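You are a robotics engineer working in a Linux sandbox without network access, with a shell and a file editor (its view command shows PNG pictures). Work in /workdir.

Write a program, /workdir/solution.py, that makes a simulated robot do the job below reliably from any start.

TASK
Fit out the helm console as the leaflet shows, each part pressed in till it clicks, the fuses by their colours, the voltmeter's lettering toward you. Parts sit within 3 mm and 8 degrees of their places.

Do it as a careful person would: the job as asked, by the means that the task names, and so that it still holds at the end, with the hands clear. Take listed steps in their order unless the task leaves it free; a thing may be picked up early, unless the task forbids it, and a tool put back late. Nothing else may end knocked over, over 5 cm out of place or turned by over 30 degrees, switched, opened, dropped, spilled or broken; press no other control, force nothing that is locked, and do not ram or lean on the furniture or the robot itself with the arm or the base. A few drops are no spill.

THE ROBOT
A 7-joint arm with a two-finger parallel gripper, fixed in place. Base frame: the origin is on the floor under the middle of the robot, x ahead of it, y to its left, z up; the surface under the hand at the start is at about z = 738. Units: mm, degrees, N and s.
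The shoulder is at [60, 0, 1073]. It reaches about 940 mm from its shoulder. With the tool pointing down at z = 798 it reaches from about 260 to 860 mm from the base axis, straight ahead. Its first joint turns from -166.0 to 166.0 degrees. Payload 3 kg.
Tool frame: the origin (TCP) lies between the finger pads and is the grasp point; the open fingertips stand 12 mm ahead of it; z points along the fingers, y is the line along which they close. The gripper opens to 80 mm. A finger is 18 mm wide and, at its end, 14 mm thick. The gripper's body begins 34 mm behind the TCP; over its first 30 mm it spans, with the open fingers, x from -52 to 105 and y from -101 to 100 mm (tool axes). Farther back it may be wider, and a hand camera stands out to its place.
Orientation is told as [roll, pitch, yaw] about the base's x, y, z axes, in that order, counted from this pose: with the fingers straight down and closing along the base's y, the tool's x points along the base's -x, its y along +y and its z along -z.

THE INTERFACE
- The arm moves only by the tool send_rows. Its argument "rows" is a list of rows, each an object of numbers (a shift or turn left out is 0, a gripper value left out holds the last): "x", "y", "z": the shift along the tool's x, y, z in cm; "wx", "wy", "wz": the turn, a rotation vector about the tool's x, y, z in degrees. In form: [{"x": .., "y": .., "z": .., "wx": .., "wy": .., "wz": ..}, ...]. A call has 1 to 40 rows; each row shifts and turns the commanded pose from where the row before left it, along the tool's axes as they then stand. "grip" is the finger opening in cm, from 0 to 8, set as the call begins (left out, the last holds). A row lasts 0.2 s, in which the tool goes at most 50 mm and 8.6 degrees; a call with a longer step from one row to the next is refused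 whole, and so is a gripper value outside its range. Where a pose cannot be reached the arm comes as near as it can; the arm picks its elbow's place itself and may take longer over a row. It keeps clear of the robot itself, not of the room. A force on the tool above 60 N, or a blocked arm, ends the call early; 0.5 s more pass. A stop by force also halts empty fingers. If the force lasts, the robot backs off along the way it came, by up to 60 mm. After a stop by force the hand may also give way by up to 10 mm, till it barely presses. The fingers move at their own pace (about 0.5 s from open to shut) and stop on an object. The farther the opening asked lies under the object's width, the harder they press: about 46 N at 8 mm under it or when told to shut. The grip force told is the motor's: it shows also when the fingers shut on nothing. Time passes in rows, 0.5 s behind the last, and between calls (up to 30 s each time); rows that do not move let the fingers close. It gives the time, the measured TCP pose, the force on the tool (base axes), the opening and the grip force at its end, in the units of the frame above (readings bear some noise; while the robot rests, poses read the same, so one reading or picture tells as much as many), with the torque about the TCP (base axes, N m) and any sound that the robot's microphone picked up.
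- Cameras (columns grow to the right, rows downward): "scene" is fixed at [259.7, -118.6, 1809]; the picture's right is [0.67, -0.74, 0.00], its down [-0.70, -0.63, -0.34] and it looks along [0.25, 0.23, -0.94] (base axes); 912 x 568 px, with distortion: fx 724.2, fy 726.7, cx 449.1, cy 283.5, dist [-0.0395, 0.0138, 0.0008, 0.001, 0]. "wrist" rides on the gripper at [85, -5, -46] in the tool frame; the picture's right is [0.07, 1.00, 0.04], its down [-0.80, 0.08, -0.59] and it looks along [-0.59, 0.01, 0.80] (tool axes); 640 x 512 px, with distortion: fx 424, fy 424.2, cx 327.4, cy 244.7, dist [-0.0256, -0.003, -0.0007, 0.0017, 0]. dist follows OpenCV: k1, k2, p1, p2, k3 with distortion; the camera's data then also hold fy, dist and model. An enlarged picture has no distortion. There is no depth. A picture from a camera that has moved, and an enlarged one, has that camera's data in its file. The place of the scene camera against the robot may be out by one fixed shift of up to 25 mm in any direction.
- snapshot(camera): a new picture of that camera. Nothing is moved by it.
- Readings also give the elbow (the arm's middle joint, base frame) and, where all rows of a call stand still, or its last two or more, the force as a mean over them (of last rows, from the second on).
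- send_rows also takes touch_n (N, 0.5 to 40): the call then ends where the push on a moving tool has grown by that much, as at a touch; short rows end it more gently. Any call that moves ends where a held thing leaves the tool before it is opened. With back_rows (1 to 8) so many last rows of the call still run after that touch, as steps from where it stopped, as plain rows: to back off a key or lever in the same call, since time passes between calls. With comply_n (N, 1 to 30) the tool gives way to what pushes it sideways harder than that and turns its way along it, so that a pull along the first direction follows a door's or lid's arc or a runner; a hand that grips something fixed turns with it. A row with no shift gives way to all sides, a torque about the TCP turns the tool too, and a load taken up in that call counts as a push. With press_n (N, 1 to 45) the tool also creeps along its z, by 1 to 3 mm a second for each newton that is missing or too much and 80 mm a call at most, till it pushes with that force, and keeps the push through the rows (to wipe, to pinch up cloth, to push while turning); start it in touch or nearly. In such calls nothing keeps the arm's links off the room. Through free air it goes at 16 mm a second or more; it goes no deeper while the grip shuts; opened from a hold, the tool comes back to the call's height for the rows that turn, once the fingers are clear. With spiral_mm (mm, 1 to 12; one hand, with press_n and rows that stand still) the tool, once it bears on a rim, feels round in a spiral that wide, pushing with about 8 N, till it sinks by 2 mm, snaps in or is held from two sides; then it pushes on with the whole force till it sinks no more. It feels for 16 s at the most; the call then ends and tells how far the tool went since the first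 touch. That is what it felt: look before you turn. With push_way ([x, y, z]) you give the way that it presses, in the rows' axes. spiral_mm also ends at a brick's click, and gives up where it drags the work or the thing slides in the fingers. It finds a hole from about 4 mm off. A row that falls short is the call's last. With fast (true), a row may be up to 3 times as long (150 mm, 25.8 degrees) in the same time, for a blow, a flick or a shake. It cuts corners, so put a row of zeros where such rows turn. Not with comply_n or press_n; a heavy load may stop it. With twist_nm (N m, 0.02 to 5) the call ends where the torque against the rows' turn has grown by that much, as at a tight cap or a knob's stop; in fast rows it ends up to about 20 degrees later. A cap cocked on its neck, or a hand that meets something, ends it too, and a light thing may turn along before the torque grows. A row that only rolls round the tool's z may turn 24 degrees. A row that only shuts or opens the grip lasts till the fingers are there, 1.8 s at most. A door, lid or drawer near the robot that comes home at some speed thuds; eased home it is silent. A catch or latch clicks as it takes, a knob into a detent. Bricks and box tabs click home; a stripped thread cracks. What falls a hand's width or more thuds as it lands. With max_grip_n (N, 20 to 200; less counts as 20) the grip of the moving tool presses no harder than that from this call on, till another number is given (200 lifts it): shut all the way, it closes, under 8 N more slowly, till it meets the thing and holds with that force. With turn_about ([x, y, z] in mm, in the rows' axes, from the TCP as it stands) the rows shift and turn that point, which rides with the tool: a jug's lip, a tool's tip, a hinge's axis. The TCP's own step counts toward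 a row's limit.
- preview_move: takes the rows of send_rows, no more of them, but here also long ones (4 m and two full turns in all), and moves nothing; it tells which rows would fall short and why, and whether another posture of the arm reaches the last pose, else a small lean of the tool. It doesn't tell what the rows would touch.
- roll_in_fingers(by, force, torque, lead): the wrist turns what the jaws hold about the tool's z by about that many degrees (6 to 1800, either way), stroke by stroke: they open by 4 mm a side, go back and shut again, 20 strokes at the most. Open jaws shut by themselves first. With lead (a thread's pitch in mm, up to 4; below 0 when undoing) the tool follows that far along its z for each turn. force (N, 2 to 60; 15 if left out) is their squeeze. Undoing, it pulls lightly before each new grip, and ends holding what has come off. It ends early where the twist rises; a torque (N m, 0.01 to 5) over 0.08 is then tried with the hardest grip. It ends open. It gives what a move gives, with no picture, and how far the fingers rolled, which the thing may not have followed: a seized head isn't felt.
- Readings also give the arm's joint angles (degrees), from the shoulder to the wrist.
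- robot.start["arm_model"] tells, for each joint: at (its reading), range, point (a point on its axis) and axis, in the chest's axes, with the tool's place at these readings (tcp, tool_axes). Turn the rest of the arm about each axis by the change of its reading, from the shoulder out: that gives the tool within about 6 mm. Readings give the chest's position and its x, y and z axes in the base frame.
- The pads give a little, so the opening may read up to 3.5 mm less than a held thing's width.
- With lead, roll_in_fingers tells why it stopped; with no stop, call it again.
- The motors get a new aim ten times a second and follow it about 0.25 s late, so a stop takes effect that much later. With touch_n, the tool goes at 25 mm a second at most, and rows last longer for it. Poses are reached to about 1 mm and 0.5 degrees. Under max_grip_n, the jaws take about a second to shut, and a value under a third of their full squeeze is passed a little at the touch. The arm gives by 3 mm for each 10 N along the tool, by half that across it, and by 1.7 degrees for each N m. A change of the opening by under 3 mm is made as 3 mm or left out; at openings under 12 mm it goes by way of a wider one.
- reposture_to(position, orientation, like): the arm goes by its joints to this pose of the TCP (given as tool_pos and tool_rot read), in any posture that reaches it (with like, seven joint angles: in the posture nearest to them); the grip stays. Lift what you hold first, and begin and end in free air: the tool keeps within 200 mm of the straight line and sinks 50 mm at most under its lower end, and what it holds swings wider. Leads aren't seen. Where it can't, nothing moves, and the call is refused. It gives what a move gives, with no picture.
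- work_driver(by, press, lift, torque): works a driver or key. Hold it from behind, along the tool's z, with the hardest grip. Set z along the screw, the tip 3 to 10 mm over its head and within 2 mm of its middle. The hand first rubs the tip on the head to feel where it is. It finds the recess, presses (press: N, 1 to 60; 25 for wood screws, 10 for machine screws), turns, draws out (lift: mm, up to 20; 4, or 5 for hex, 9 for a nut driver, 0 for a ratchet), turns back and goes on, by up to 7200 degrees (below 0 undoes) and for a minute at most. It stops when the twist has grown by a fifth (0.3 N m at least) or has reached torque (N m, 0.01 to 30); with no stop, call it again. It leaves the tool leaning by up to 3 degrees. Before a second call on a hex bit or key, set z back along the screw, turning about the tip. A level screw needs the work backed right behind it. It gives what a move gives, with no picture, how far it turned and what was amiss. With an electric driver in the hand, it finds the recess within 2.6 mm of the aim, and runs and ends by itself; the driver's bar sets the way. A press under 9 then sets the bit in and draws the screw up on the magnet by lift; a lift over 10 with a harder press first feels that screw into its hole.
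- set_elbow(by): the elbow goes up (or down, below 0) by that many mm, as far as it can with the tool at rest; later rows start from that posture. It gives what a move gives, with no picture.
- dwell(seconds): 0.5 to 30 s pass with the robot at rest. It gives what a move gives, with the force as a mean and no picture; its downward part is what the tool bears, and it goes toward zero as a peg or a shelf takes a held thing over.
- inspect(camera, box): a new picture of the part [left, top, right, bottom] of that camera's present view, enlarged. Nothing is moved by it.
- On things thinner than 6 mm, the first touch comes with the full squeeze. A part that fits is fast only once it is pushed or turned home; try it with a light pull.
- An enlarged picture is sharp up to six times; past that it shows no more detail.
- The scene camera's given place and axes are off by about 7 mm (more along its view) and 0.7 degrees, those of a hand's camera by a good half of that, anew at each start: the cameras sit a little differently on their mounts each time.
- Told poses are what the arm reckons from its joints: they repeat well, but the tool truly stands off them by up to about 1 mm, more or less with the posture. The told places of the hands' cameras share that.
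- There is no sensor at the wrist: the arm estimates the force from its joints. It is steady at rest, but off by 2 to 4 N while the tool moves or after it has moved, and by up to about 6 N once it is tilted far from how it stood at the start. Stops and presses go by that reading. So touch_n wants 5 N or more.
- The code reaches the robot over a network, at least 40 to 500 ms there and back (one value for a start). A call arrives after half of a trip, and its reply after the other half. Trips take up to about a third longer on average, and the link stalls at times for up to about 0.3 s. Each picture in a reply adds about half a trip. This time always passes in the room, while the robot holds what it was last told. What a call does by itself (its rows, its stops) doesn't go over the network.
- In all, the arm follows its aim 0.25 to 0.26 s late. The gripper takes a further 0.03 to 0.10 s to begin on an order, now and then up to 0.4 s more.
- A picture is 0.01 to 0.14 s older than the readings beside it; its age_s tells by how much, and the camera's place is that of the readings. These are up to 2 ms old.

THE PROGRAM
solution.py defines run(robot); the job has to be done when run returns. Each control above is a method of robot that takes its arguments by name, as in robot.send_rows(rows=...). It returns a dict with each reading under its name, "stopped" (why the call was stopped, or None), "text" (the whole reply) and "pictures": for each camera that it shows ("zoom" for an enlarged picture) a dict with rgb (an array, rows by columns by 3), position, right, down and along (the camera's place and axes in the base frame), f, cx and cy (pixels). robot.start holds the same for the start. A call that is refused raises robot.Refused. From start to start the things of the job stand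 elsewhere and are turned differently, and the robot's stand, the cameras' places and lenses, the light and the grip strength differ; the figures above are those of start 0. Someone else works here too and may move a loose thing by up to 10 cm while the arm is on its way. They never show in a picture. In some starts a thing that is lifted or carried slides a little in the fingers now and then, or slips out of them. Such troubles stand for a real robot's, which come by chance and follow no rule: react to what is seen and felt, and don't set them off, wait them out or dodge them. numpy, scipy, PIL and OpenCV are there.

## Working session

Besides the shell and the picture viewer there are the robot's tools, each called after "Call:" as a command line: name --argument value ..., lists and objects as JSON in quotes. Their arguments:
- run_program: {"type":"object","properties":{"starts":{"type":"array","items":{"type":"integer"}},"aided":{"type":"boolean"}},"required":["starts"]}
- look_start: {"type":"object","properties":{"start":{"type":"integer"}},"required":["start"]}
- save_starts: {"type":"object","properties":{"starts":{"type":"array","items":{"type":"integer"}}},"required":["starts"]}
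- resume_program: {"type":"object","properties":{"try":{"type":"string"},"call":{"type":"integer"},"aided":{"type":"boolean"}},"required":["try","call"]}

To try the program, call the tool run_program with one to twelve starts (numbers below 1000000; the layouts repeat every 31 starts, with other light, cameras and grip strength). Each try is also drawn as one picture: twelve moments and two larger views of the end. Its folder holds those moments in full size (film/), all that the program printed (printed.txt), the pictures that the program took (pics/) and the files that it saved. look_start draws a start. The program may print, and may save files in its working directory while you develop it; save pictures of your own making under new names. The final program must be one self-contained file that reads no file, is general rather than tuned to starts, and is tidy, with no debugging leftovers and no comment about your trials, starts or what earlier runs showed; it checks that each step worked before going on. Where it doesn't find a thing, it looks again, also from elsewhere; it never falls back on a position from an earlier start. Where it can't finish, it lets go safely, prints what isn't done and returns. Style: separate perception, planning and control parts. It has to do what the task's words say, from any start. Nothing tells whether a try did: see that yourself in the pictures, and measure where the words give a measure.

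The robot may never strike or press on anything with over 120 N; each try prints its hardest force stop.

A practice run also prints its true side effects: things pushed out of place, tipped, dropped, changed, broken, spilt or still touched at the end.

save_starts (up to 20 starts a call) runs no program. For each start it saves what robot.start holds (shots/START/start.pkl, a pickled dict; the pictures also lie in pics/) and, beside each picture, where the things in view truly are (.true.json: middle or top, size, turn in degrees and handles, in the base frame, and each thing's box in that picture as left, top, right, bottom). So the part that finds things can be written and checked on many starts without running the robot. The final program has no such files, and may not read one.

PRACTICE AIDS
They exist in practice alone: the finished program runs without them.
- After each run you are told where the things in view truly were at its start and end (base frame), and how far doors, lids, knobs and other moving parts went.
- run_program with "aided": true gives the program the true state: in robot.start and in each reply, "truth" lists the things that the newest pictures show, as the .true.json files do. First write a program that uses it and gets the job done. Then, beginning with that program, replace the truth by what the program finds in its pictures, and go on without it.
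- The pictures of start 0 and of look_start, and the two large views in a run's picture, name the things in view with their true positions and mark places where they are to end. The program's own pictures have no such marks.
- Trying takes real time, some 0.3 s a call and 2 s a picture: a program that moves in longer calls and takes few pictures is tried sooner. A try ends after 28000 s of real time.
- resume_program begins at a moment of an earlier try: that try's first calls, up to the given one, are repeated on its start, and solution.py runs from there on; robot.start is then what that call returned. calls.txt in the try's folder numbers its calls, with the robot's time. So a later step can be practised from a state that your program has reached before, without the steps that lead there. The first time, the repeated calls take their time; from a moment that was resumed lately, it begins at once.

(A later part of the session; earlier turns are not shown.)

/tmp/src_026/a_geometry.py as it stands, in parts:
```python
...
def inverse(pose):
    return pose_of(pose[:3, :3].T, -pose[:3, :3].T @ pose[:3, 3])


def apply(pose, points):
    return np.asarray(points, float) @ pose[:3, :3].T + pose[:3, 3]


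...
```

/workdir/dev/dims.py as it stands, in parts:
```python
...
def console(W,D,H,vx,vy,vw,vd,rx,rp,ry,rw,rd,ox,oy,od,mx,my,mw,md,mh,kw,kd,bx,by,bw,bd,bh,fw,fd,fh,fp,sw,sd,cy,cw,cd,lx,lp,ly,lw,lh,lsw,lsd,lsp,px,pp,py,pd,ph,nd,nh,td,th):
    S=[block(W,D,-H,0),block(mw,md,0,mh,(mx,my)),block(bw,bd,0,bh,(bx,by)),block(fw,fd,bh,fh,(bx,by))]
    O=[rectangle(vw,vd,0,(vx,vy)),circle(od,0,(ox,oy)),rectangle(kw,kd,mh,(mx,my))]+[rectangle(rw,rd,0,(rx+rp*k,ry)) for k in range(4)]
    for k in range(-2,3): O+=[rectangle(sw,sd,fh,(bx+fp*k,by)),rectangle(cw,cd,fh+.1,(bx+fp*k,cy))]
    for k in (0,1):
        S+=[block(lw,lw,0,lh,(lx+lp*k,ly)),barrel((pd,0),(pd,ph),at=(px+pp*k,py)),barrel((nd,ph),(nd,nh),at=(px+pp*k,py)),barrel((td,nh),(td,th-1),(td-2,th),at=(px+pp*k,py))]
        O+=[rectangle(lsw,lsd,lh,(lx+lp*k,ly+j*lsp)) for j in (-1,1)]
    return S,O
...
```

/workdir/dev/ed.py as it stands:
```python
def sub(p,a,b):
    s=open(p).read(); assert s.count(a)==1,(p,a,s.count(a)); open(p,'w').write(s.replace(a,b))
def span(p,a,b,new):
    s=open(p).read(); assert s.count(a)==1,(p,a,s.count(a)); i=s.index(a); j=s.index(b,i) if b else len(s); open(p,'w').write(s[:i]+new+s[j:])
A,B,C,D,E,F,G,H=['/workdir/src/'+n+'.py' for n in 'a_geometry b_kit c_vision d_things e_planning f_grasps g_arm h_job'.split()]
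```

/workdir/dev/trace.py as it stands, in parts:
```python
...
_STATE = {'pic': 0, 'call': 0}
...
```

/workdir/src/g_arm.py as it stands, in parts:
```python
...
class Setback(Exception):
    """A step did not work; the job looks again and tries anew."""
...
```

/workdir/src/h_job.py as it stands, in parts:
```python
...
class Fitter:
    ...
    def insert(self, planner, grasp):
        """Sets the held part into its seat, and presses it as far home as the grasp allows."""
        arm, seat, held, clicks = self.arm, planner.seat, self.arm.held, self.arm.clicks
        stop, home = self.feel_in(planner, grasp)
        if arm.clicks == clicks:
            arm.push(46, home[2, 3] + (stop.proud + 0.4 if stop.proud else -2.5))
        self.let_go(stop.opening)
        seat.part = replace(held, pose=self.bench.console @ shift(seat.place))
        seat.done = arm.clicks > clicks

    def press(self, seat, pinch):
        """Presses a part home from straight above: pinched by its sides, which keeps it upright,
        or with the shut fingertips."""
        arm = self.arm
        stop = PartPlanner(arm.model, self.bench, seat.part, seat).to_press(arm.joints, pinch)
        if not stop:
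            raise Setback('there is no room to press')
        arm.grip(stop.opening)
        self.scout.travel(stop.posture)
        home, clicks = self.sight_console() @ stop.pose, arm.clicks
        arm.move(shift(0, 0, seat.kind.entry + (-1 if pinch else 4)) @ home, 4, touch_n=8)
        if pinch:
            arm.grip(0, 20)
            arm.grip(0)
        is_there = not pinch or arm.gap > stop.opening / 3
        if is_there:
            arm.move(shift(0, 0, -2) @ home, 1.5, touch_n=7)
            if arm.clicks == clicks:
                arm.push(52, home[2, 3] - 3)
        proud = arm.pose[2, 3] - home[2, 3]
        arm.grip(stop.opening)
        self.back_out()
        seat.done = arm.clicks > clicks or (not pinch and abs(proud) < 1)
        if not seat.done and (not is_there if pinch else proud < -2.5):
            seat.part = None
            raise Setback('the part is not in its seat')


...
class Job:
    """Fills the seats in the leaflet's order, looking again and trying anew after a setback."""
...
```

```bash
cd /workdir; cat src/b_kit.py src/g_arm.py
```

```text
from a_geometry import *  # BUILD-DROP


# ======================================================================================
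# The kit at its nominal size; its true scale is measured on the console
# ======================================================================================

PANEL = (276, 196, 40)      # the console's frame: middle of the panel, x right, y back, z up
FUSE_BLOCK, MAIN_SWITCH, METER_HOLE, OUTLET_HOLE = (-52, 62), (-14, -2), (-92, 3), (97, -57)
FUSE_SLOTS = [(-100 + 24 * k, 62) for k in range(5)]
RELAY_SOCKETS = [(56, 62), (108, 62)]
POSTS = {'red': (56, 3), 'black': (108, 3)}
ROCKER_HOLES = [(-105 + 46 * k, -57) for k in range(4)]
COLOUR_MARKS = [rectangle(16, 4.1, 12.1, (x, 50.1)) for x, _ in FUSE_SLOTS]
CUT_OUTS = ([rectangle(21.8, 37.8, 0, at) for at in ROCKER_HOLES]
            + [rectangle(46.8, 27.2, 0, METER_HOLE), circle(30, 0, OUTLET_HOLE)])
CONSOLE = Shape(
    [block(*PANEL[:2], -PANEL[2], 0), block(40, 36, 0, 13, MAIN_SWITCH),
     block(138, 38, 0, 2.2, FUSE_BLOCK), block(128, 28, 2.2, 12, FUSE_BLOCK)]
    + [block(32, 32, 0, 12, at) for at in RELAY_SOCKETS]
    + [barrel((26, 0), (26, 6), at=at) for at in POSTS.values()]
    + [barrel((6, 6), (6, 20), (4, 21), at=at) for at in POSTS.values()],
    CUT_OUTS + COLOUR_MARKS)
FEET = Shape([block(16, 24, -40, -35, (x, y)) for x in (-146, 146) for y in (-69, 69)])
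LEAFLET_SIZE, LEAFLET_LEAN = (424, 304), turn(X, -30)
LEAFLET = Shape([apply(LEAFLET_LEAN, block(LEAFLET_SIZE[0], 2, 0, LEAFLET_SIZE[1]))])
CARD_SLOTS = [(-60 + 30 * k, 0, 12.3) for k in range(5)]


def spigot(width, depth, length, lead):
    """A box below z = 0 whose lower end is chamfered."""
    return np.vstack([block(width, depth, lead - length, 0),
                      rectangle(width - 3, depth - 3, -length)])


@dataclass(eq=False)
class Kind:
    """A kind of part. Its frame lies on its seat when it is fitted, with z up.

    holds: (axis along which the fingers close, solid that they take or None for the whole).
    finger_floor: how low the fingers may reach on the part while it is being fitted.
    entry: how far it travels from the seat's rim till it is home.
    lead: how far it has to sink from the seat's rim to count as entered.
    play: about how far off its seat it may be aimed and still go in.
    spins: its turns about z that look the same (0 for a round part).
    soft: whether it squashes in a hard grip.
    bladed: whether it goes stiffly from the very mouth of its seat.
    """
    name: str
    shape: Shape
    colours: tuple
    holds: tuple = ()
    finger_floor: float = 0
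    entry: float = 0
    lead: float = 0
    play: float = 1.2
    spins: int = 2
    soft: bool = False
    bladed: bool = False

    def scaled(self, factor):
        return replace(self, shape=self.shape.scaled(factor), entry=self.entry * factor,
                       lead=self.lead * factor, finger_floor=self.finger_floor * factor)

    def twins(self):
        count = self.spins or 12
        return [turn(Z, 360 * k / count) for k in range(count)]

    @property
    def squeeze(self):
        """The force with which the fingers may hold it."""
        return 22 if self.soft else 200

    @property
    def stands(self):
        """Whether its lower end is wide enough to stand on."""
        foot = self.shape.points[self.shape.points[:, 2] < self.shape.low[2] + 0.1]
        return np.ptp(foot[:, :2], axis=0).min() > 4

    def rests(self):
        """The poses in which the part can lie on a level surface at z = 0, upright first."""
        solids = self.shape.solids
        weight = np.average([(s.min(0) + s.max(0)) / 2 for s in solids], axis=0,
                            weights=[ConvexHull(s).volume for s in solids])
        points = np.vstack(solids) - weight
        planes = ConvexHull(points).equations
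        downs = [-Z]
        for *down, offset in planes[np.argsort(-planes[:, 3])]:
            across = np.linalg.svd([down])[2][1:]
            feet = (points[points @ down + offset > -0.03] @ across.T).astype(np.float32)
            if cv2.pointPolygonTest(cv2.convexHull(feet), (0, 0), True) < 0.5 or -offset > 50:
                continue
            if not self.spins:
                down = np.array([np.hypot(*down[:2]), 0, down[2]])
            if all(angle_between(twin[:3, :3] @ down, known) > 20
                   for twin in self.twins() for known in downs):
                downs.append(down)
        poses = [turn(np.cross(Z, d) if abs(d[2]) < 0.999 else Y, angle_between(d, -Z))
                 for d in downs]
        return [shift(-apply(p, self.shape.middle)[:2], -apply(p, self.shape.points)[:, 2].min())
                @ p for p in poses]


KINDS = [
    Kind('fuse', Shape([block(4.45, 18.5, 0, 10.45, radius=0.4),
                        block(5.35, 19.1, 10.45, 12.4, radius=0.4)]
                       + [block(0.85, 5.3, -6.6, 0, (0, y)) for y in (-4.7, 4.7)]),
         ('red', 'yellow', 'green', 'blue'), ((1, 0), (0, 0), (2, None)), -1.8, 6.6, 2.3,
         bladed=True),
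    Kind('cover', Shape([block(134.6, 34.6, 0, 27.8)], [rectangle(80, 10, 27.9)]),
         ('clear',), ((1, 0), (2, None)), 11, 9.8, 6.2, play=0.55),
    Kind('relay', Shape([block(27.8, 27.8, 0, 24.8, radius=1.2)]
                        + [block(6.25, 0.85, -10.6, 0, (x, y)) for x in (-6, 6) for y in (-8, 8)]),
         ('black',), ((1, 0), (0, 0), (2, None)), 3, 10.6, 2.6, bladed=True),
    Kind('switch grip', Shape([spigot(10.2, 16.3, 11.1, 2), barrel((32, 0), (32, 5)),
                               block(10, 32, 5, 21, radius=1.9)]),
         ('red',), ((0, 2), (1, 2), (2, None)), 6, 11.1, 4),
    Kind('voltmeter', Shape([spigot(45, 26, 18, 2.4), block(49.8, 30.8, 0, 11.1, radius=1.4)],
                            [rectangle(40, 17, 11.2, (0, 3.5))]),
         ('black',), ((1, 1), (0, 1), (2, None)), 2.2, 18, 5.5, spins=1),
    Kind('boot', Shape([barrel((21, 0), (21, 13), (19.7, 16.6), (17.8, 18.5), (13, 20))]),
         ('red', 'black'), ((1, 0), (2, None)), 4, 15, 5, play=0.55, spins=0, soft=True),
    Kind('rocker', Shape([spigot(20.2, 36.4, 24.3, 2.3), block(25, 46, 0, 2.9, radius=0.8),
                          block(20.5, 40.1, 2.9, 14.7, radius=3), block(12, 4, 14.7, 15.2)]),
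         ('red', 'black'), ((1, 2), (0, 2), (1, 0), (0, 0), (2, None)), 4.3, 24.3, 6),
    Kind('outlet', Shape([barrel((25.4, -25.7), (28.2, -23.3), (28.2, 0)),
                          barrel((37, 0), (37, 3)), barrel((31.3, 3), (31.3, 14.1))],
                         [circle(21, 14.1)]),
         ('black',), ((1, 2), (2, None)), 5, 25.7, 6, spins=0),
    Kind('fuse card', Shape([block(160, 44, 0, 12)]), ('white',)),
]


@dataclass(eq=False)
class Seat:
    """Where a part of some kind and colour belongs, in the console's frame."""
    kind: Kind
    colour: str
    place: np.ndarray
    part: 'Thing' = None    # what has been set into it
    done: bool = False      # whether that is pressed home

    def __str__(self):
        return f'{self.colour} {self.kind.name}'

    def takes(self, part):
        return part.kind is self.kind and part.colour == self.colour


def leaflet_steps(kinds, scale, fuse_colours):
    """The seats, step by step as the leaflet lists them."""
    steps = [[('fuse', colour, at, 12) for colour, at in zip(fuse_colours, FUSE_SLOTS)][::-1],
             [('cover', 'clear', FUSE_BLOCK, 2.2)],
             [('relay', 'black', at, 12) for at in RELAY_SOCKETS],
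             [('switch grip', 'red', MAIN_SWITCH, 13), ('voltmeter', 'black', METER_HOLE, 0)],
             [('boot', colour, at, 6) for colour, at in POSTS.items()],
             [('rocker', colour, at, 0)
              for colour, at in zip(('black', 'black', 'black', 'red'), ROCKER_HOLES)],
             [('outlet', 'black', OUTLET_HOLE, 0)]]
    return [[Seat(kinds[name], colour, scale * np.array([*at, z])) for name, colour, at, z in step]
            for step in steps]
from e_planning import *  # BUILD-DROP


# ======================================================================================
# Control: the arm and its camera
# ======================================================================================

class Setback(Exception):
    """A step did not work; the job looks again and tries anew."""


class NoWay(Setback):
    """The arm cannot get to a posture."""


class Arm:
    """The robot's controls, in terms of poses."""

    def __init__(self, robot):
        self.robot = robot
        self.model = ArmModel(robot.start)
        self.clicks = 0
        self.held, self.held_gap = None, 0.0        # the held part's pose is in tool axes
        self._read(robot.start)
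        self.aim = self.pose                        # the commanded pose
        self.lens = View(robot.start['pictures']['wrist'])
        self.told_camera = inverse(self.pose) @ self.lens.told
        self.mount = np.eye(4)

    def _read(self, reply):
        self.reply, self.pose = reply, reading_pose(reply)
        self.joints, self.gap = np.array(reply['joint angles']), reply['finger_gap']
        self.force = np.array(reply['force'])
        self.clicks += any(sound in str(reply.get('heard')) for sound in ('click', 'snap'))
        return reply

    def move(self, target, stride=20, **options):
        """Moves the commanded pose straight to a target; tells whether it got there."""
        six, (distance, angle) = difference(self.aim, target), apart(self.aim, target)
        count = int(np.clip(np.ceil(max(distance / stride, angle / 6)), 1, 40))
        rows = []
        for k in range(count):
            axes = nudged(self.aim, six * k / count)[:3, :3]
            row = np.hstack([six[:3] @ axes / 10, six[3:] @ axes]) / count
            rows.append(dict(zip(('x', 'y', 'z', 'wx', 'wy', 'wz'), row.tolist())))
        stopped = self._read(self.robot.send_rows(rows=rows, **options))['stopped']
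        if not stopped:
            self.aim = target
        elif "row's line" in stopped:
            got = difference(self.aim, self.pose)[:3] @ unit(six[:3])
            self.aim = nudged(self.aim, six * got / max(distance, 0.1))
        else:
            self.aim = self.pose
        return not stopped

    def rise(self, height, stride=20, **options):
        return self.move(shift(0, 0, height) @ self.aim, stride, **options)

    def grip(self, gap, force=200):
        self._read(self.robot.send_rows(rows=[{'z': 0}] * 2, max_grip_n=force,
                                        grip=float(np.clip(gap, 0, FULL_GAP)) / 10))

    def push(self, force, lowest):
        """Pushes straight down till something clicks, the force is reached or the tool is at a
        height, and eases off again; tells whether it clicked.

        The aim is led aside by as much as the arm will bend, so that the push stays straight.
        """
        clicks, start, give = self.clicks, self.aim, self.model.give(self.joints, Z)
        offset, bias = start[2, 3] - self.pose[2, 3], np.clip(self.force[2], -3, 3)

        def aim(load):
            return nudged(shift(0, 0, self.pose[2, 3] + offset - start[2, 3]) @ start, -load * give)

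        load = 0.0
        while self.clicks == clicks and load < force and self.pose[2, 3] > lowest:
            load, height = min(force, max(load + 2, self.force[2] - bias + 5)), self.pose[2, 3]
            if not self.move(aim(load), 0.8):
                break
            if self.pose[2, 3] < height - 1.5:      # it has given way
                load = min(load, 8)
        self.move(aim(0), 1.5)
        return self.clicks > clicks

    def hold(self, thing):
        self.held, self.held_gap = thing, self.gap

    def holds(self):
        return self.held is not None and self.gap > max(0.7, self.held_gap - 2.5)

    def release(self, gap):
        self.held = None
        self.grip(gap)

    def load(self):
        """Points of the held part, in tool axes."""
        if not self.held:
            return np.zeros((0, 3))
        return apply(self.held.pose, box_skin(self.held.shape, 15))

    def swing(self, goal):
        """Goes to a posture by the joints; a way that the robot refuses is taken in halves."""
        span = np.abs(goal - self.joints).max()
        if span < 0.3 or self._reposture(goal):
            return
        if span < 10:
            raise NoWay('the robot refused a move')
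        self.swing((self.joints + goal) / 2)
        self.swing(goal)

    def _reposture(self, goal):
        poses = self.model.tool_poses(np.linspace(self.joints, goal, 9))
        path = poses[:, :3, 3]
        bulge = np.linalg.norm(path - np.linspace(path[0], path[-1], 9), axis=1).max()
        if bulge > 120 or path[:, 2].min() < min(path[0, 2], path[-1, 2]) - 30:
            return False
        angles = Rotation.from_matrix((poses[-1] @ TOOL_DOWN)[:3, :3]).as_euler('xyz', True)
        try:
            stopped = self._read(self.robot.reposture_to(
                position=path[-1].tolist(), orientation=angles.tolist(), like=goal.tolist()))['stopped']
        except self.robot.Refused:
            return False
        self.aim = self.pose if stopped else poses[-1]
        if stopped:
            raise Setback(f'the arm stopped on its way: {stopped}')
        return True

    @property
    def camera(self):
        """The hand camera's pose in tool axes."""
        return self.told_camera @ self.mount

    def look(self, at=None, radius=0, past_load=True):
        """A picture from the hand's camera: the whole, or enlarged about a point."""
        fingers = [(finger_shape(self.gap), self.pose)]
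        if self.held and past_load:
            fingers.append((Shape([self.load() + 2 * unit(self.load() - self.held.middle)]), self.pose))
        if at is None:
            picture = self.robot.snapshot(camera='wrist')['pictures']['wrist']
            return View(picture, self.mount, fingers)
        self.lens.pose, size = self.pose @ self.camera, self.lens.size
        half = size / 2 * np.clip(2 * radius * self.lens.pixels_per_mm(at) / size[1], 1 / 6, 1)
        middle = np.clip(self.lens.project(at), half, size - half)
        box = np.hstack([middle - half, middle + half]).round().tolist()
        picture = self.robot.inspect(camera='wrist', box=box)['pictures']['zoom']
        return View(picture, self.mount, fingers)
```

```bash
cd /workdir/dev; python3 - <<'EOF'
from ed import *
sub(H,"""        seat.done = arm.clicks > clicks

    def press(""","""        seat.done = arm.clicks > clicks
        if seat.done and grasp.on_table:        # it went in tipped, and has to be set upright
            self.press(seat, pinch=False)

    def press(""")
sub(H,"""        seat.done = arm.clicks > clicks or (not pinch and abs(proud) < 1)
        if not seat.done and (not is_there if pinch else proud < -2.5):
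            seat.part = None
            raise Setback('the part is not in its seat')
""","""        if arm.clicks > clicks or (not pinch and abs(proud) < 1):
            seat.done = True
        elif not is_there if pinch else proud < -2.5:
            seat.part, seat.done = None, False
            raise Setback('the part is not in its seat')
""")
EOF
cd ..; cat > dev/x3.py <<'EOF'
_rep = Job.report
def _report(self):
    _rep(self)
    b = self.bench
    if 'truth' in _STATE:
        print([(t['name'], apply(inverse(b.console), t['centre']).round(1).tolist(), t.get('tilt')) for t in _STATE['truth'] if 'centre' in t and t['centre'][2] > b.console[2, 3] - 15])
Job.report = _report
EOF
python3 dev/build.py abcdefgh dev/trace.py dev/x3.py; cat src/a_geometry.py src/c_vision.py
```

```text
"""Fits out the helm console in the leaflet's order.

The file has five parts: geometry, the kit's shapes, perception, planning and control.
Lengths are in mm, angles in degrees; a pose is a 4 x 4 matrix in the base frame.
"""
import contextlib
import functools
import itertools
from dataclasses import dataclass, replace

import cv2
import numpy as np
from scipy import ndimage
from scipy.sparse.csgraph import dijkstra
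from scipy.spatial import ConvexHull, KDTree
from scipy.spatial.transform import Rotation

# ======================================================================================
# Geometry
# ======================================================================================

X, Y, Z = np.eye(3)


def unit(v):
    v = np.asarray(v, float)
    return v / np.maximum(np.linalg.norm(v, axis=-1, keepdims=True), 1e-12)


def pose_of(rotation=np.eye(3), position=(0, 0, 0)):
    pose = np.eye(4)
    pose[:3, :3], pose[:3, 3] = rotation, position
    return pose


def shift(*offset):
    return pose_of(position=np.hstack(offset))


def turn(axis, degrees):
    return pose_of(Rotation.from_rotvec(unit(axis) * degrees, degrees=True).as_matrix())


def twist(six):
    """The pose of a shift (first three numbers) and a rotation vector (last three)."""
    return pose_of(Rotation.from_rotvec(six[3:6], degrees=True).as_matrix(), six[:3])


def inverse(pose):
    return pose_of(pose[:3, :3].T, -pose[:3, :3].T @ pose[:3, 3])


def apply(pose, points):
    return np.asarray(points, float) @ pose[:3, :3].T + pose[:3, 3]


def nudged(pose, six):
    """The pose shifted, and turned about its own origin, along the base axes."""
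    return pose_of(twist(six)[:3, :3] @ pose[:3, :3], pose[:3, 3] + six[:3])


def difference(start, end):
    """The six numbers with which nudged() takes start to end."""
    spin = Rotation.from_matrix(end[:3, :3] @ start[:3, :3].T).as_rotvec(degrees=True)
    return np.hstack([end[:3, 3] - start[:3, 3], spin])


def apart(a, b):
    """Distance and angle between two poses."""
    six = difference(a, b)
    return np.linalg.norm(six[:3]), np.linalg.norm(six[3:])


def heading(v):
    return np.degrees(np.arctan2(v[1], v[0]))


def angle_between(a, b):
    return np.degrees(np.arccos(np.clip(unit(a) @ unit(b), -1, 1)))


def rectangle(width, depth, z, at=(0, 0)):
    signs = np.array([(-1, -1), (1, -1), (1, 1), (-1, 1)])
    return np.c_[signs * (width / 2, depth / 2) + at, np.full(4, z)]


def circle(diameter, z, at=(0, 0), corners=32):
    a = np.linspace(0, 2 * np.pi, corners, endpoint=False)
    return np.c_[np.c_[np.cos(a), np.sin(a)] * diameter / 2 + at, np.full(corners, z)]


def block(width, depth, low, high, at=(0, 0), radius=0.0):
    """Corner points of an upright box, its edges rounded by radius."""
    core = np.vstack([rectangle(width - 2 * radius, depth - 2 * radius, z, at)
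                      for z in (low + radius, high - radius)])
    if not radius:
        return core
    octant = unit([v for v in itertools.product(range(5), repeat=3)
                   if sum(v) == min(4, 1 + round(radius * 1.3))])
    outward = np.sign(core - core.mean(0))
    return (core[:, None] + radius * outward[:, None] * octant).reshape(-1, 3)


def barrel(*rings, at=(0, 0)):
    """Corner points of an upright round body, from (diameter, z) pairs."""
    return np.vstack([circle(diameter, z, at) for diameter, z in rings])


def box_around(points, pose=np.eye(4), margin=0.0):
    """The box (pose, half sizes) around points that are given in a frame."""
    low, high = points.min(0), points.max(0)
    return pose @ shift((low + high) / 2), (high - low) / 2 + margin


class Shape:
    """A rigid thing made of convex solids, with flat outlines (holes, labels) on its faces."""

    def __init__(self, solids, outlines=()):
        self.solids, self.outlines = list(solids), list(outlines)
        self.points = np.vstack(self.solids + self.outlines)
        self.planes, edges, normals, first = [], [], [], 0
        for solid in self.solids:
            hull = ConvexHull(solid)
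            self.planes.append(np.unique(hull.equations.round(5), axis=0))
            for face, neighbours in enumerate(hull.neighbors):
                for corner, other in enumerate(neighbours):
                    pair = hull.equations[[face, other], :3]
                    if face < other and pair[0] @ pair[1] < 0.9999:
                        edges.append(first + np.delete(hull.simplices[face], corner))
                        normals.append(pair)
            first += len(solid)
        for ring in self.outlines:
            normal = unit(np.cross(ring[1] - ring[0], ring[2] - ring[1]))
            edges += [(first + k, first + (k + 1) % len(ring)) for k in range(len(ring))]
            normals += [(normal, normal)] * len(ring)
            first += len(ring)
        self.edges, self.normals = np.array(edges), np.array(normals)
        bend = np.sum(self.normals[:, 0] * self.normals[:, 1], axis=1)
        self.sharp = (bend < 0.6) | (bend > 0.9999)
        self.low, self.high = self.points.min(0), self.points.max(0)
        self.middle = (self.low + self.high) / 2
        self.radius = np.linalg.norm(self.points - self.middle, axis=1).max()
        self.balls = np.array([(*s.mean(0), np.linalg.norm(s - s.mean(0), axis=1).max())
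                               for s in self.solids])

    def scaled(self, factor):
        return Shape([s * factor for s in self.solids], [o * factor for o in self.outlines])

    def hides(self, points, eye):
        """Which points this shape hides from the eye (all in the shape's frame)."""
        hidden = np.zeros(len(points), bool)
        if not len(points):
            return hidden
        middle = points.mean(0)
        span, off_ray = np.linalg.norm(points - middle, axis=1).max(), self.balls[:, :3] - middle
        off_ray -= np.outer(np.maximum(off_ray @ unit(eye - middle), 0), unit(eye - middle))
        for near in np.flatnonzero(np.linalg.norm(off_ray, axis=1) < span + self.balls[:, 3]):
            planes = self.planes[near]
            outside = points @ planes[:, :3].T + planes[:, 3] + 0.04
            rate = (eye - points) @ planes[:, :3].T + 1e-12
            crossing = -outside / rate
            enters = np.where(rate < 0, crossing, 0).max(1, initial=0)
            leaves = np.where(rate > 0, crossing, 1).min(1, initial=1)
            hidden |= enters < leaves
        return hidden

    def seen_edges(self, eye, count):
        """Evenly spread samples of the edges seen from the eye: (edge number, share along it)."""
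        a, b = self.points[self.edges.T]
        facing = np.einsum('eki,ei->ek', self.normals, eye - a) > 0
        shown = np.flatnonzero((facing[:, 0] != facing[:, 1]) | (self.sharp & facing[:, 0]))
        length = np.linalg.norm(np.cross(b[shown] - a[shown], unit(eye - a[shown])), axis=1)
        ends = np.cumsum(length)
        spots = (np.arange(count) + 0.5) / count * ends[-1]
        which = np.searchsorted(ends, spots)
        edge, share = shown[which], (ends[which] - spots) / length[which]
        clear = ~self.hides(self.edge_points(edge, share)[0], eye)
        return edge[clear], share[clear]

    def edge_points(self, edge, share):
        """Places and directions of edge samples."""
        a, b = self.points[self.edges[edge].T]
        return a + share[:, None] * (b - a), unit(b - a)
from b_kit import *  # BUILD-DROP


# ======================================================================================
# Perception: pictures, and fitting shapes to their edges
# ======================================================================================

class View:
    """A picture without lens distortion, and the camera's pose corrected by its mount error."""

    def __init__(self, picture, mount=np.eye(4), blockers=()):
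        axes = np.column_stack([picture[name] for name in ('right', 'down', 'along')])
        self.told = pose_of(Rotation.from_matrix(axes).as_matrix(), picture['position'])
        self.pose = self.told @ mount
        self.blockers = list(blockers)          # (shape, pose) of what may hide other things
        self.focal = np.array([picture['f'], picture.get('fy', picture['f'])])
        self.centre = np.array([picture['cx'], picture['cy']])
        self.rgb = np.ascontiguousarray(picture['rgb'], np.uint8)
        self.size = np.array(self.rgb.shape[1::-1])
        if picture.get('dist') is not None:
            lens = np.diag([*self.focal, 1])
            lens[:2, 2] = self.centre
            maps = cv2.initUndistortRectifyMap(lens, np.asarray(picture['dist'], float), None,
                                               lens, self.rgb.shape[1::-1], cv2.CV_32F)
            self.rgb = cv2.remap(self.rgb, *maps, cv2.INTER_CUBIC, borderMode=cv2.BORDER_REPLICATE)
        self.smooth = cv2.GaussianBlur(self.rgb.astype(np.float32), (0, 0), 0.9)

    @property
    def eye(self):
        return self.pose[:3, 3]

    def project(self, points):
        local = apply(inverse(self.pose), points)
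        return local[..., :2] / np.maximum(local[..., 2:], 1) * self.focal + self.centre

    def on_level(self, pixels, z):
        """Where the rays of these pixels meet the level z."""
        flat = (np.asarray(pixels, float) - self.centre) / self.focal
        rays = flat @ self.pose[:3, :2].T + self.pose[:3, 2]
        return self.eye + rays * (z - self.eye[2]) / np.minimum(rays[..., 2:], -1e-3)

    def pixels_per_mm(self, point):
        return self.focal[0] / max((point - self.eye) @ self.pose[:3, 2], 60)

    def shows(self, points):
        """Which points lie in the picture and behind none of its blockers."""
        pixels = self.project(points)
        shown = np.all((pixels > 3) & (pixels < self.size - 4), axis=-1)
        for shape, pose in self.blockers:
            back = inverse(pose)
            shown[shown] = ~shape.hides(apply(back, points[shown]), apply(back, self.eye))
        return shown

    def sample(self, pixels):
        """Colours at a grid (rows x columns x 2) of pixel places."""
        return cv2.remap(self.smooth, pixels.astype(np.float32), None, cv2.INTER_LINEAR,
                         borderMode=cv2.BORDER_REPLICATE)

    def slopes(self, pixels, normals, reach):
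        """Colour slope along each normal, at whole pixels from -reach - 1 to reach + 1."""
        grid = pixels[:, None] + normals[:, None] * np.arange(-reach - 2, reach + 3)[:, None]
        along = normals[:, None, ::-1] * (1, -1)
        profile = sum(self.sample(grid + k * along) for k in (-2, 0, 2)) / 3
        return np.linalg.norm(profile[:, 2:] - profile[:, :-2], axis=2) / 2


class EdgeMatch:
    """A shape's visible edge samples, each paired with the likeliest picture edge near it.

    offsets: how far off the picture's edge lies (mm); weights: how clear it is (0 to 1);
    ways: the shift of the sample in space that follows a unit offset.
    """

    def __init__(self, view, shape, pose, reach, count, scale=1.0):
        samples = shape.seen_edges(apply(inverse(pose), view.eye) / scale, count)
        points, directions = shape.edge_points(*samples)
        points, directions = apply(pose, points * scale), directions @ pose[:3, :3].T
        shown = view.shows(points)
        self.points, directions = points[shown], directions[shown]
        self.share_shown = shown.mean() if len(shown) else 0.0
        self.offsets, self.weights, self.ways = np.zeros(0), np.zeros(0), np.zeros((0, 3))
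        self.pixel = 1.0
        if not shown.any():
            return
        self.pixel = 1 / view.pixels_per_mm(self.points.mean(0))
        pixels = view.project(self.points)
        normals = unit(view.project(self.points + 0.1 * directions) - pixels)[:, ::-1] * (-1, 1)
        self.ways = self.pixel * 10 * np.column_stack(
            [np.sum((view.project(self.points + 0.1 * axis) - pixels) * normals, axis=1)
             for axis in (X, Y, Z)])
        span = max(2, int(round(reach / self.pixel)))
        slope = view.slopes(pixels, normals, span)
        before, at, after = slope[:, :-2], slope[:, 1:-1], slope[:, 2:]
        steps = np.arange(-span, span + 1)
        clearness = np.where((at >= before) & (at > after) & (at > 1.5), at / (at + 5), 0)
        best = np.arange(len(at)), (clearness * np.exp(-0.7 * (steps / span) ** 2)).argmax(1)
        curve = np.minimum(before[best] - 2 * at[best] + after[best], -1e-6)
        self.weights = clearness[best]
        fine = np.clip(0.5 * (before[best] - after[best]) / curve, -0.5, 0.5)
        self.offsets = (steps[best[1]] + fine) * self.pixel

    def effects(self, pivot, axes):
        """Change of the offsets per mm of shift and degree of turn about the given axes."""
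        levers = np.radians(np.cross(self.points - pivot, self.ways))
        return np.hstack([self.ways @ axes, levers @ axes])

    def agreement(self, tolerance):
        """The share of the samples that lie on a clear edge."""
        if not len(self.offsets):
            return 0.0
        near = np.exp(-0.5 * (self.offsets / max(tolerance, self.pixel)) ** 2)
        return float(np.mean(near * np.clip((self.weights - 0.25) / 0.25, 0, 1)))


def robust_step(effects, matches, reach, drift, spread):
    """The change of the unknowns that best explains the offsets, outliers aside."""
    offsets = np.hstack([m.offsets for m in matches])
    weights = np.hstack([m.weights for m in matches])
    noise = max(0.2 * reach, 0.4 * np.mean([m.pixel for m in matches]))
    step = np.zeros(len(drift))
    for width in (4, 3, 2, 1.5, 1, 1):
        trust = weights / (1 + ((offsets - effects @ step) / (width * noise)) ** 2) ** 2
        weighted = effects.T * trust / (3 * noise) ** 2
        step = np.linalg.solve(weighted @ effects + np.diag(spread ** -2.0),
                               weighted @ offsets - drift / spread ** 2)
    return step


def fit_pose(view, shape, pose, spread, reaches, axes=np.eye(3), count=240, pivot=None):
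    """Refines a pose on a picture's edges; gives it with its agreement (0 to 1).

    spread: how far the pose may be off along and about the axes; reaches: how far to look for
    edges in each round.
    """
    spread, drift = np.maximum(spread, 1e-3), np.zeros(6)
    pivot = apply(inverse(pose), pivot) if pivot is not None else shape.middle
    for reach in reaches:
        match, middle = EdgeMatch(view, shape, pose, reach, count), apply(pose, pivot)
        if len(match.offsets) < 8:
            return pose, 0.0
        step = robust_step(match.effects(middle, axes), [match], reach, drift, spread)
        drift += step
        pose = shift(middle) @ twist(np.hstack([axes @ step[:3], axes @ step[3:]])) \
            @ shift(-middle) @ pose
    return pose, EdgeMatch(view, shape, pose, 0.6, count).agreement(0.25)


class Plan:
    """A picture redrawn as seen from above, on a level rectangle about a frame's origin."""

    def __init__(self, view, frame, low, high, step):
        self.view, self.frame, self.low, self.step = view, frame, np.array(low, float), step
        xs, ys = (np.arange(a, b, step) for a, b in zip(low, high))
        self.places = np.dstack(np.meshgrid(xs, ys))
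        pixels = view.project(self.to_space(self.places))
        self.rgb = view.sample(pixels)
        self.seen = np.all((pixels > 2) & (pixels < view.size - 3), axis=-1)
        for shape, pose in view.blockers:
            self.seen &= ~self.outline(shape, pose)

    def to_space(self, places):
        return places @ self.frame[:3, :2].T + self.frame[:3, 3]

    def to_cells(self, points):
        """Where points in space appear in the plan, as (column, row)."""
        eye = self.view.eye
        drop = np.maximum(eye[2] - points[..., 2:], 5)
        level = eye + (points - eye) * (eye[2] - self.frame[2, 3]) / drop
        return (apply(inverse(self.frame), level)[..., :2] - self.low) / self.step

    def outline(self, shape, pose):
        """The cells that a shape covers."""
        mask = np.zeros(self.rgb.shape[:2], np.uint8)
        cells = np.clip(self.to_cells(apply(pose, shape.points)) * 4, -3e4, 3e4)
        ends = np.cumsum([len(solid) for solid in shape.solids])
        for corners in np.split(cells.round().astype(np.int32), ends)[:-1]:
            cv2.fillConvexPoly(mask, cv2.convexHull(corners), 1, shift=2)
        return mask > 0


# ======================================================================================
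# Perception: the console
# ======================================================================================

ROUGH_TABLE_Z = 738         # as the task gives it; the true height is measured


def console_pattern(scale, step):
    """The panel from above: light, with dark holes and blocks."""
    half = np.array(PANEL[:2]) / 2 - 2
    pattern = np.ones((2 * half[::-1]).astype(int), np.float32)
    for shade, rings in ((0.25, CONSOLE.solids[1:]), (0.0, CUT_OUTS)):
        for ring in rings:
            cv2.fillConvexPoly(pattern, cv2.convexHull((ring[:, :2] + half).astype(np.int32)), shade)
    return cv2.resize(pattern, None, fx=scale / step, fy=scale / step, interpolation=cv2.INTER_AREA)


def find_console(view, table_z):
    """Seeks the console in a picture; gives its pose and scale, or None."""
    step, half = 5.0, 450
    middle = view.on_level(view.centre, table_z + PANEL[2])
    plan = Plan(view, shift(middle), (-half, -half), (half + 1, half + 1), step / 2)
    grey = plan.rgb.mean(2)
    grey = cv2.GaussianBlur(np.where(plan.seen, grey, np.median(grey)), (0, 0), 1.2)[::2, ::2]
    grey = grey + 2.0 * (np.indices(grey.shape).sum(0) % 2).astype(np.float32)
    patterns = {scale: console_pattern(scale, step) for scale in (0.88, 0.94, 1.0, 1.06, 1.12)}
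    found = []
    for yaw in range(0, 360, 4):
        spin = cv2.getRotationMatrix2D((half / step, half / step), yaw, 1)
        turned = cv2.warpAffine(grey, spin, grey.shape, borderMode=cv2.BORDER_REFLECT)
        for scale, pattern in patterns.items():
            _, score, _, corner = cv2.minMaxLoc(
                cv2.matchTemplate(turned, pattern, cv2.TM_CCOEFF_NORMED))
            place = (corner + (np.array(pattern.shape[::-1]) - 1) / 2) * step - half
            found.append((score, shift(middle) @ turn(Z, yaw) @ shift(place, 0), scale))
    score, pose, scale = max(found, key=lambda f: f[0])
    if score < 0.45:
        return None
    pose, scale, _, agreement = calibrate([view], pose, scale, (8, 6, 4, 3, 2))
    return (pose, scale) if agreement > 0.45 else None


def calibrate(views, pose, scale, reaches):
    """Fits the console's pose and scale and the camera's mount error to several pictures."""
    spread = np.array([30, 30, 8, 0.05, 0.05, 10, 3, 3, 6, 0.4, 0.4, 0.4, 0.1])
    drift = np.zeros(13)
    drift[6:12] = difference(np.eye(4), inverse(views[0].told) @ views[0].pose)
    for reach in reaches:
        matches, effects = [], []
        for view in views:
            view.pose = view.told @ twist(drift[6:12])
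            match = EdgeMatch(view, CONSOLE, pose, reach, 900, scale)
            growth = np.sum(match.ways * (match.points - pose[:3, 3]), axis=1) / scale
            effects.append(np.c_[match.effects(pose[:3, 3], np.eye(3)),
                                 -match.effects(view.eye, view.pose[:3, :3]), growth])
            matches.append(match)
        step = robust_step(np.vstack(effects), matches, reach, drift, spread)
        drift += step
        pose, scale = nudged(pose, step[:6]), scale + step[12]
    return pose, scale, twist(drift[6:12]), min(m.agreement(0.4) for m in matches)
```

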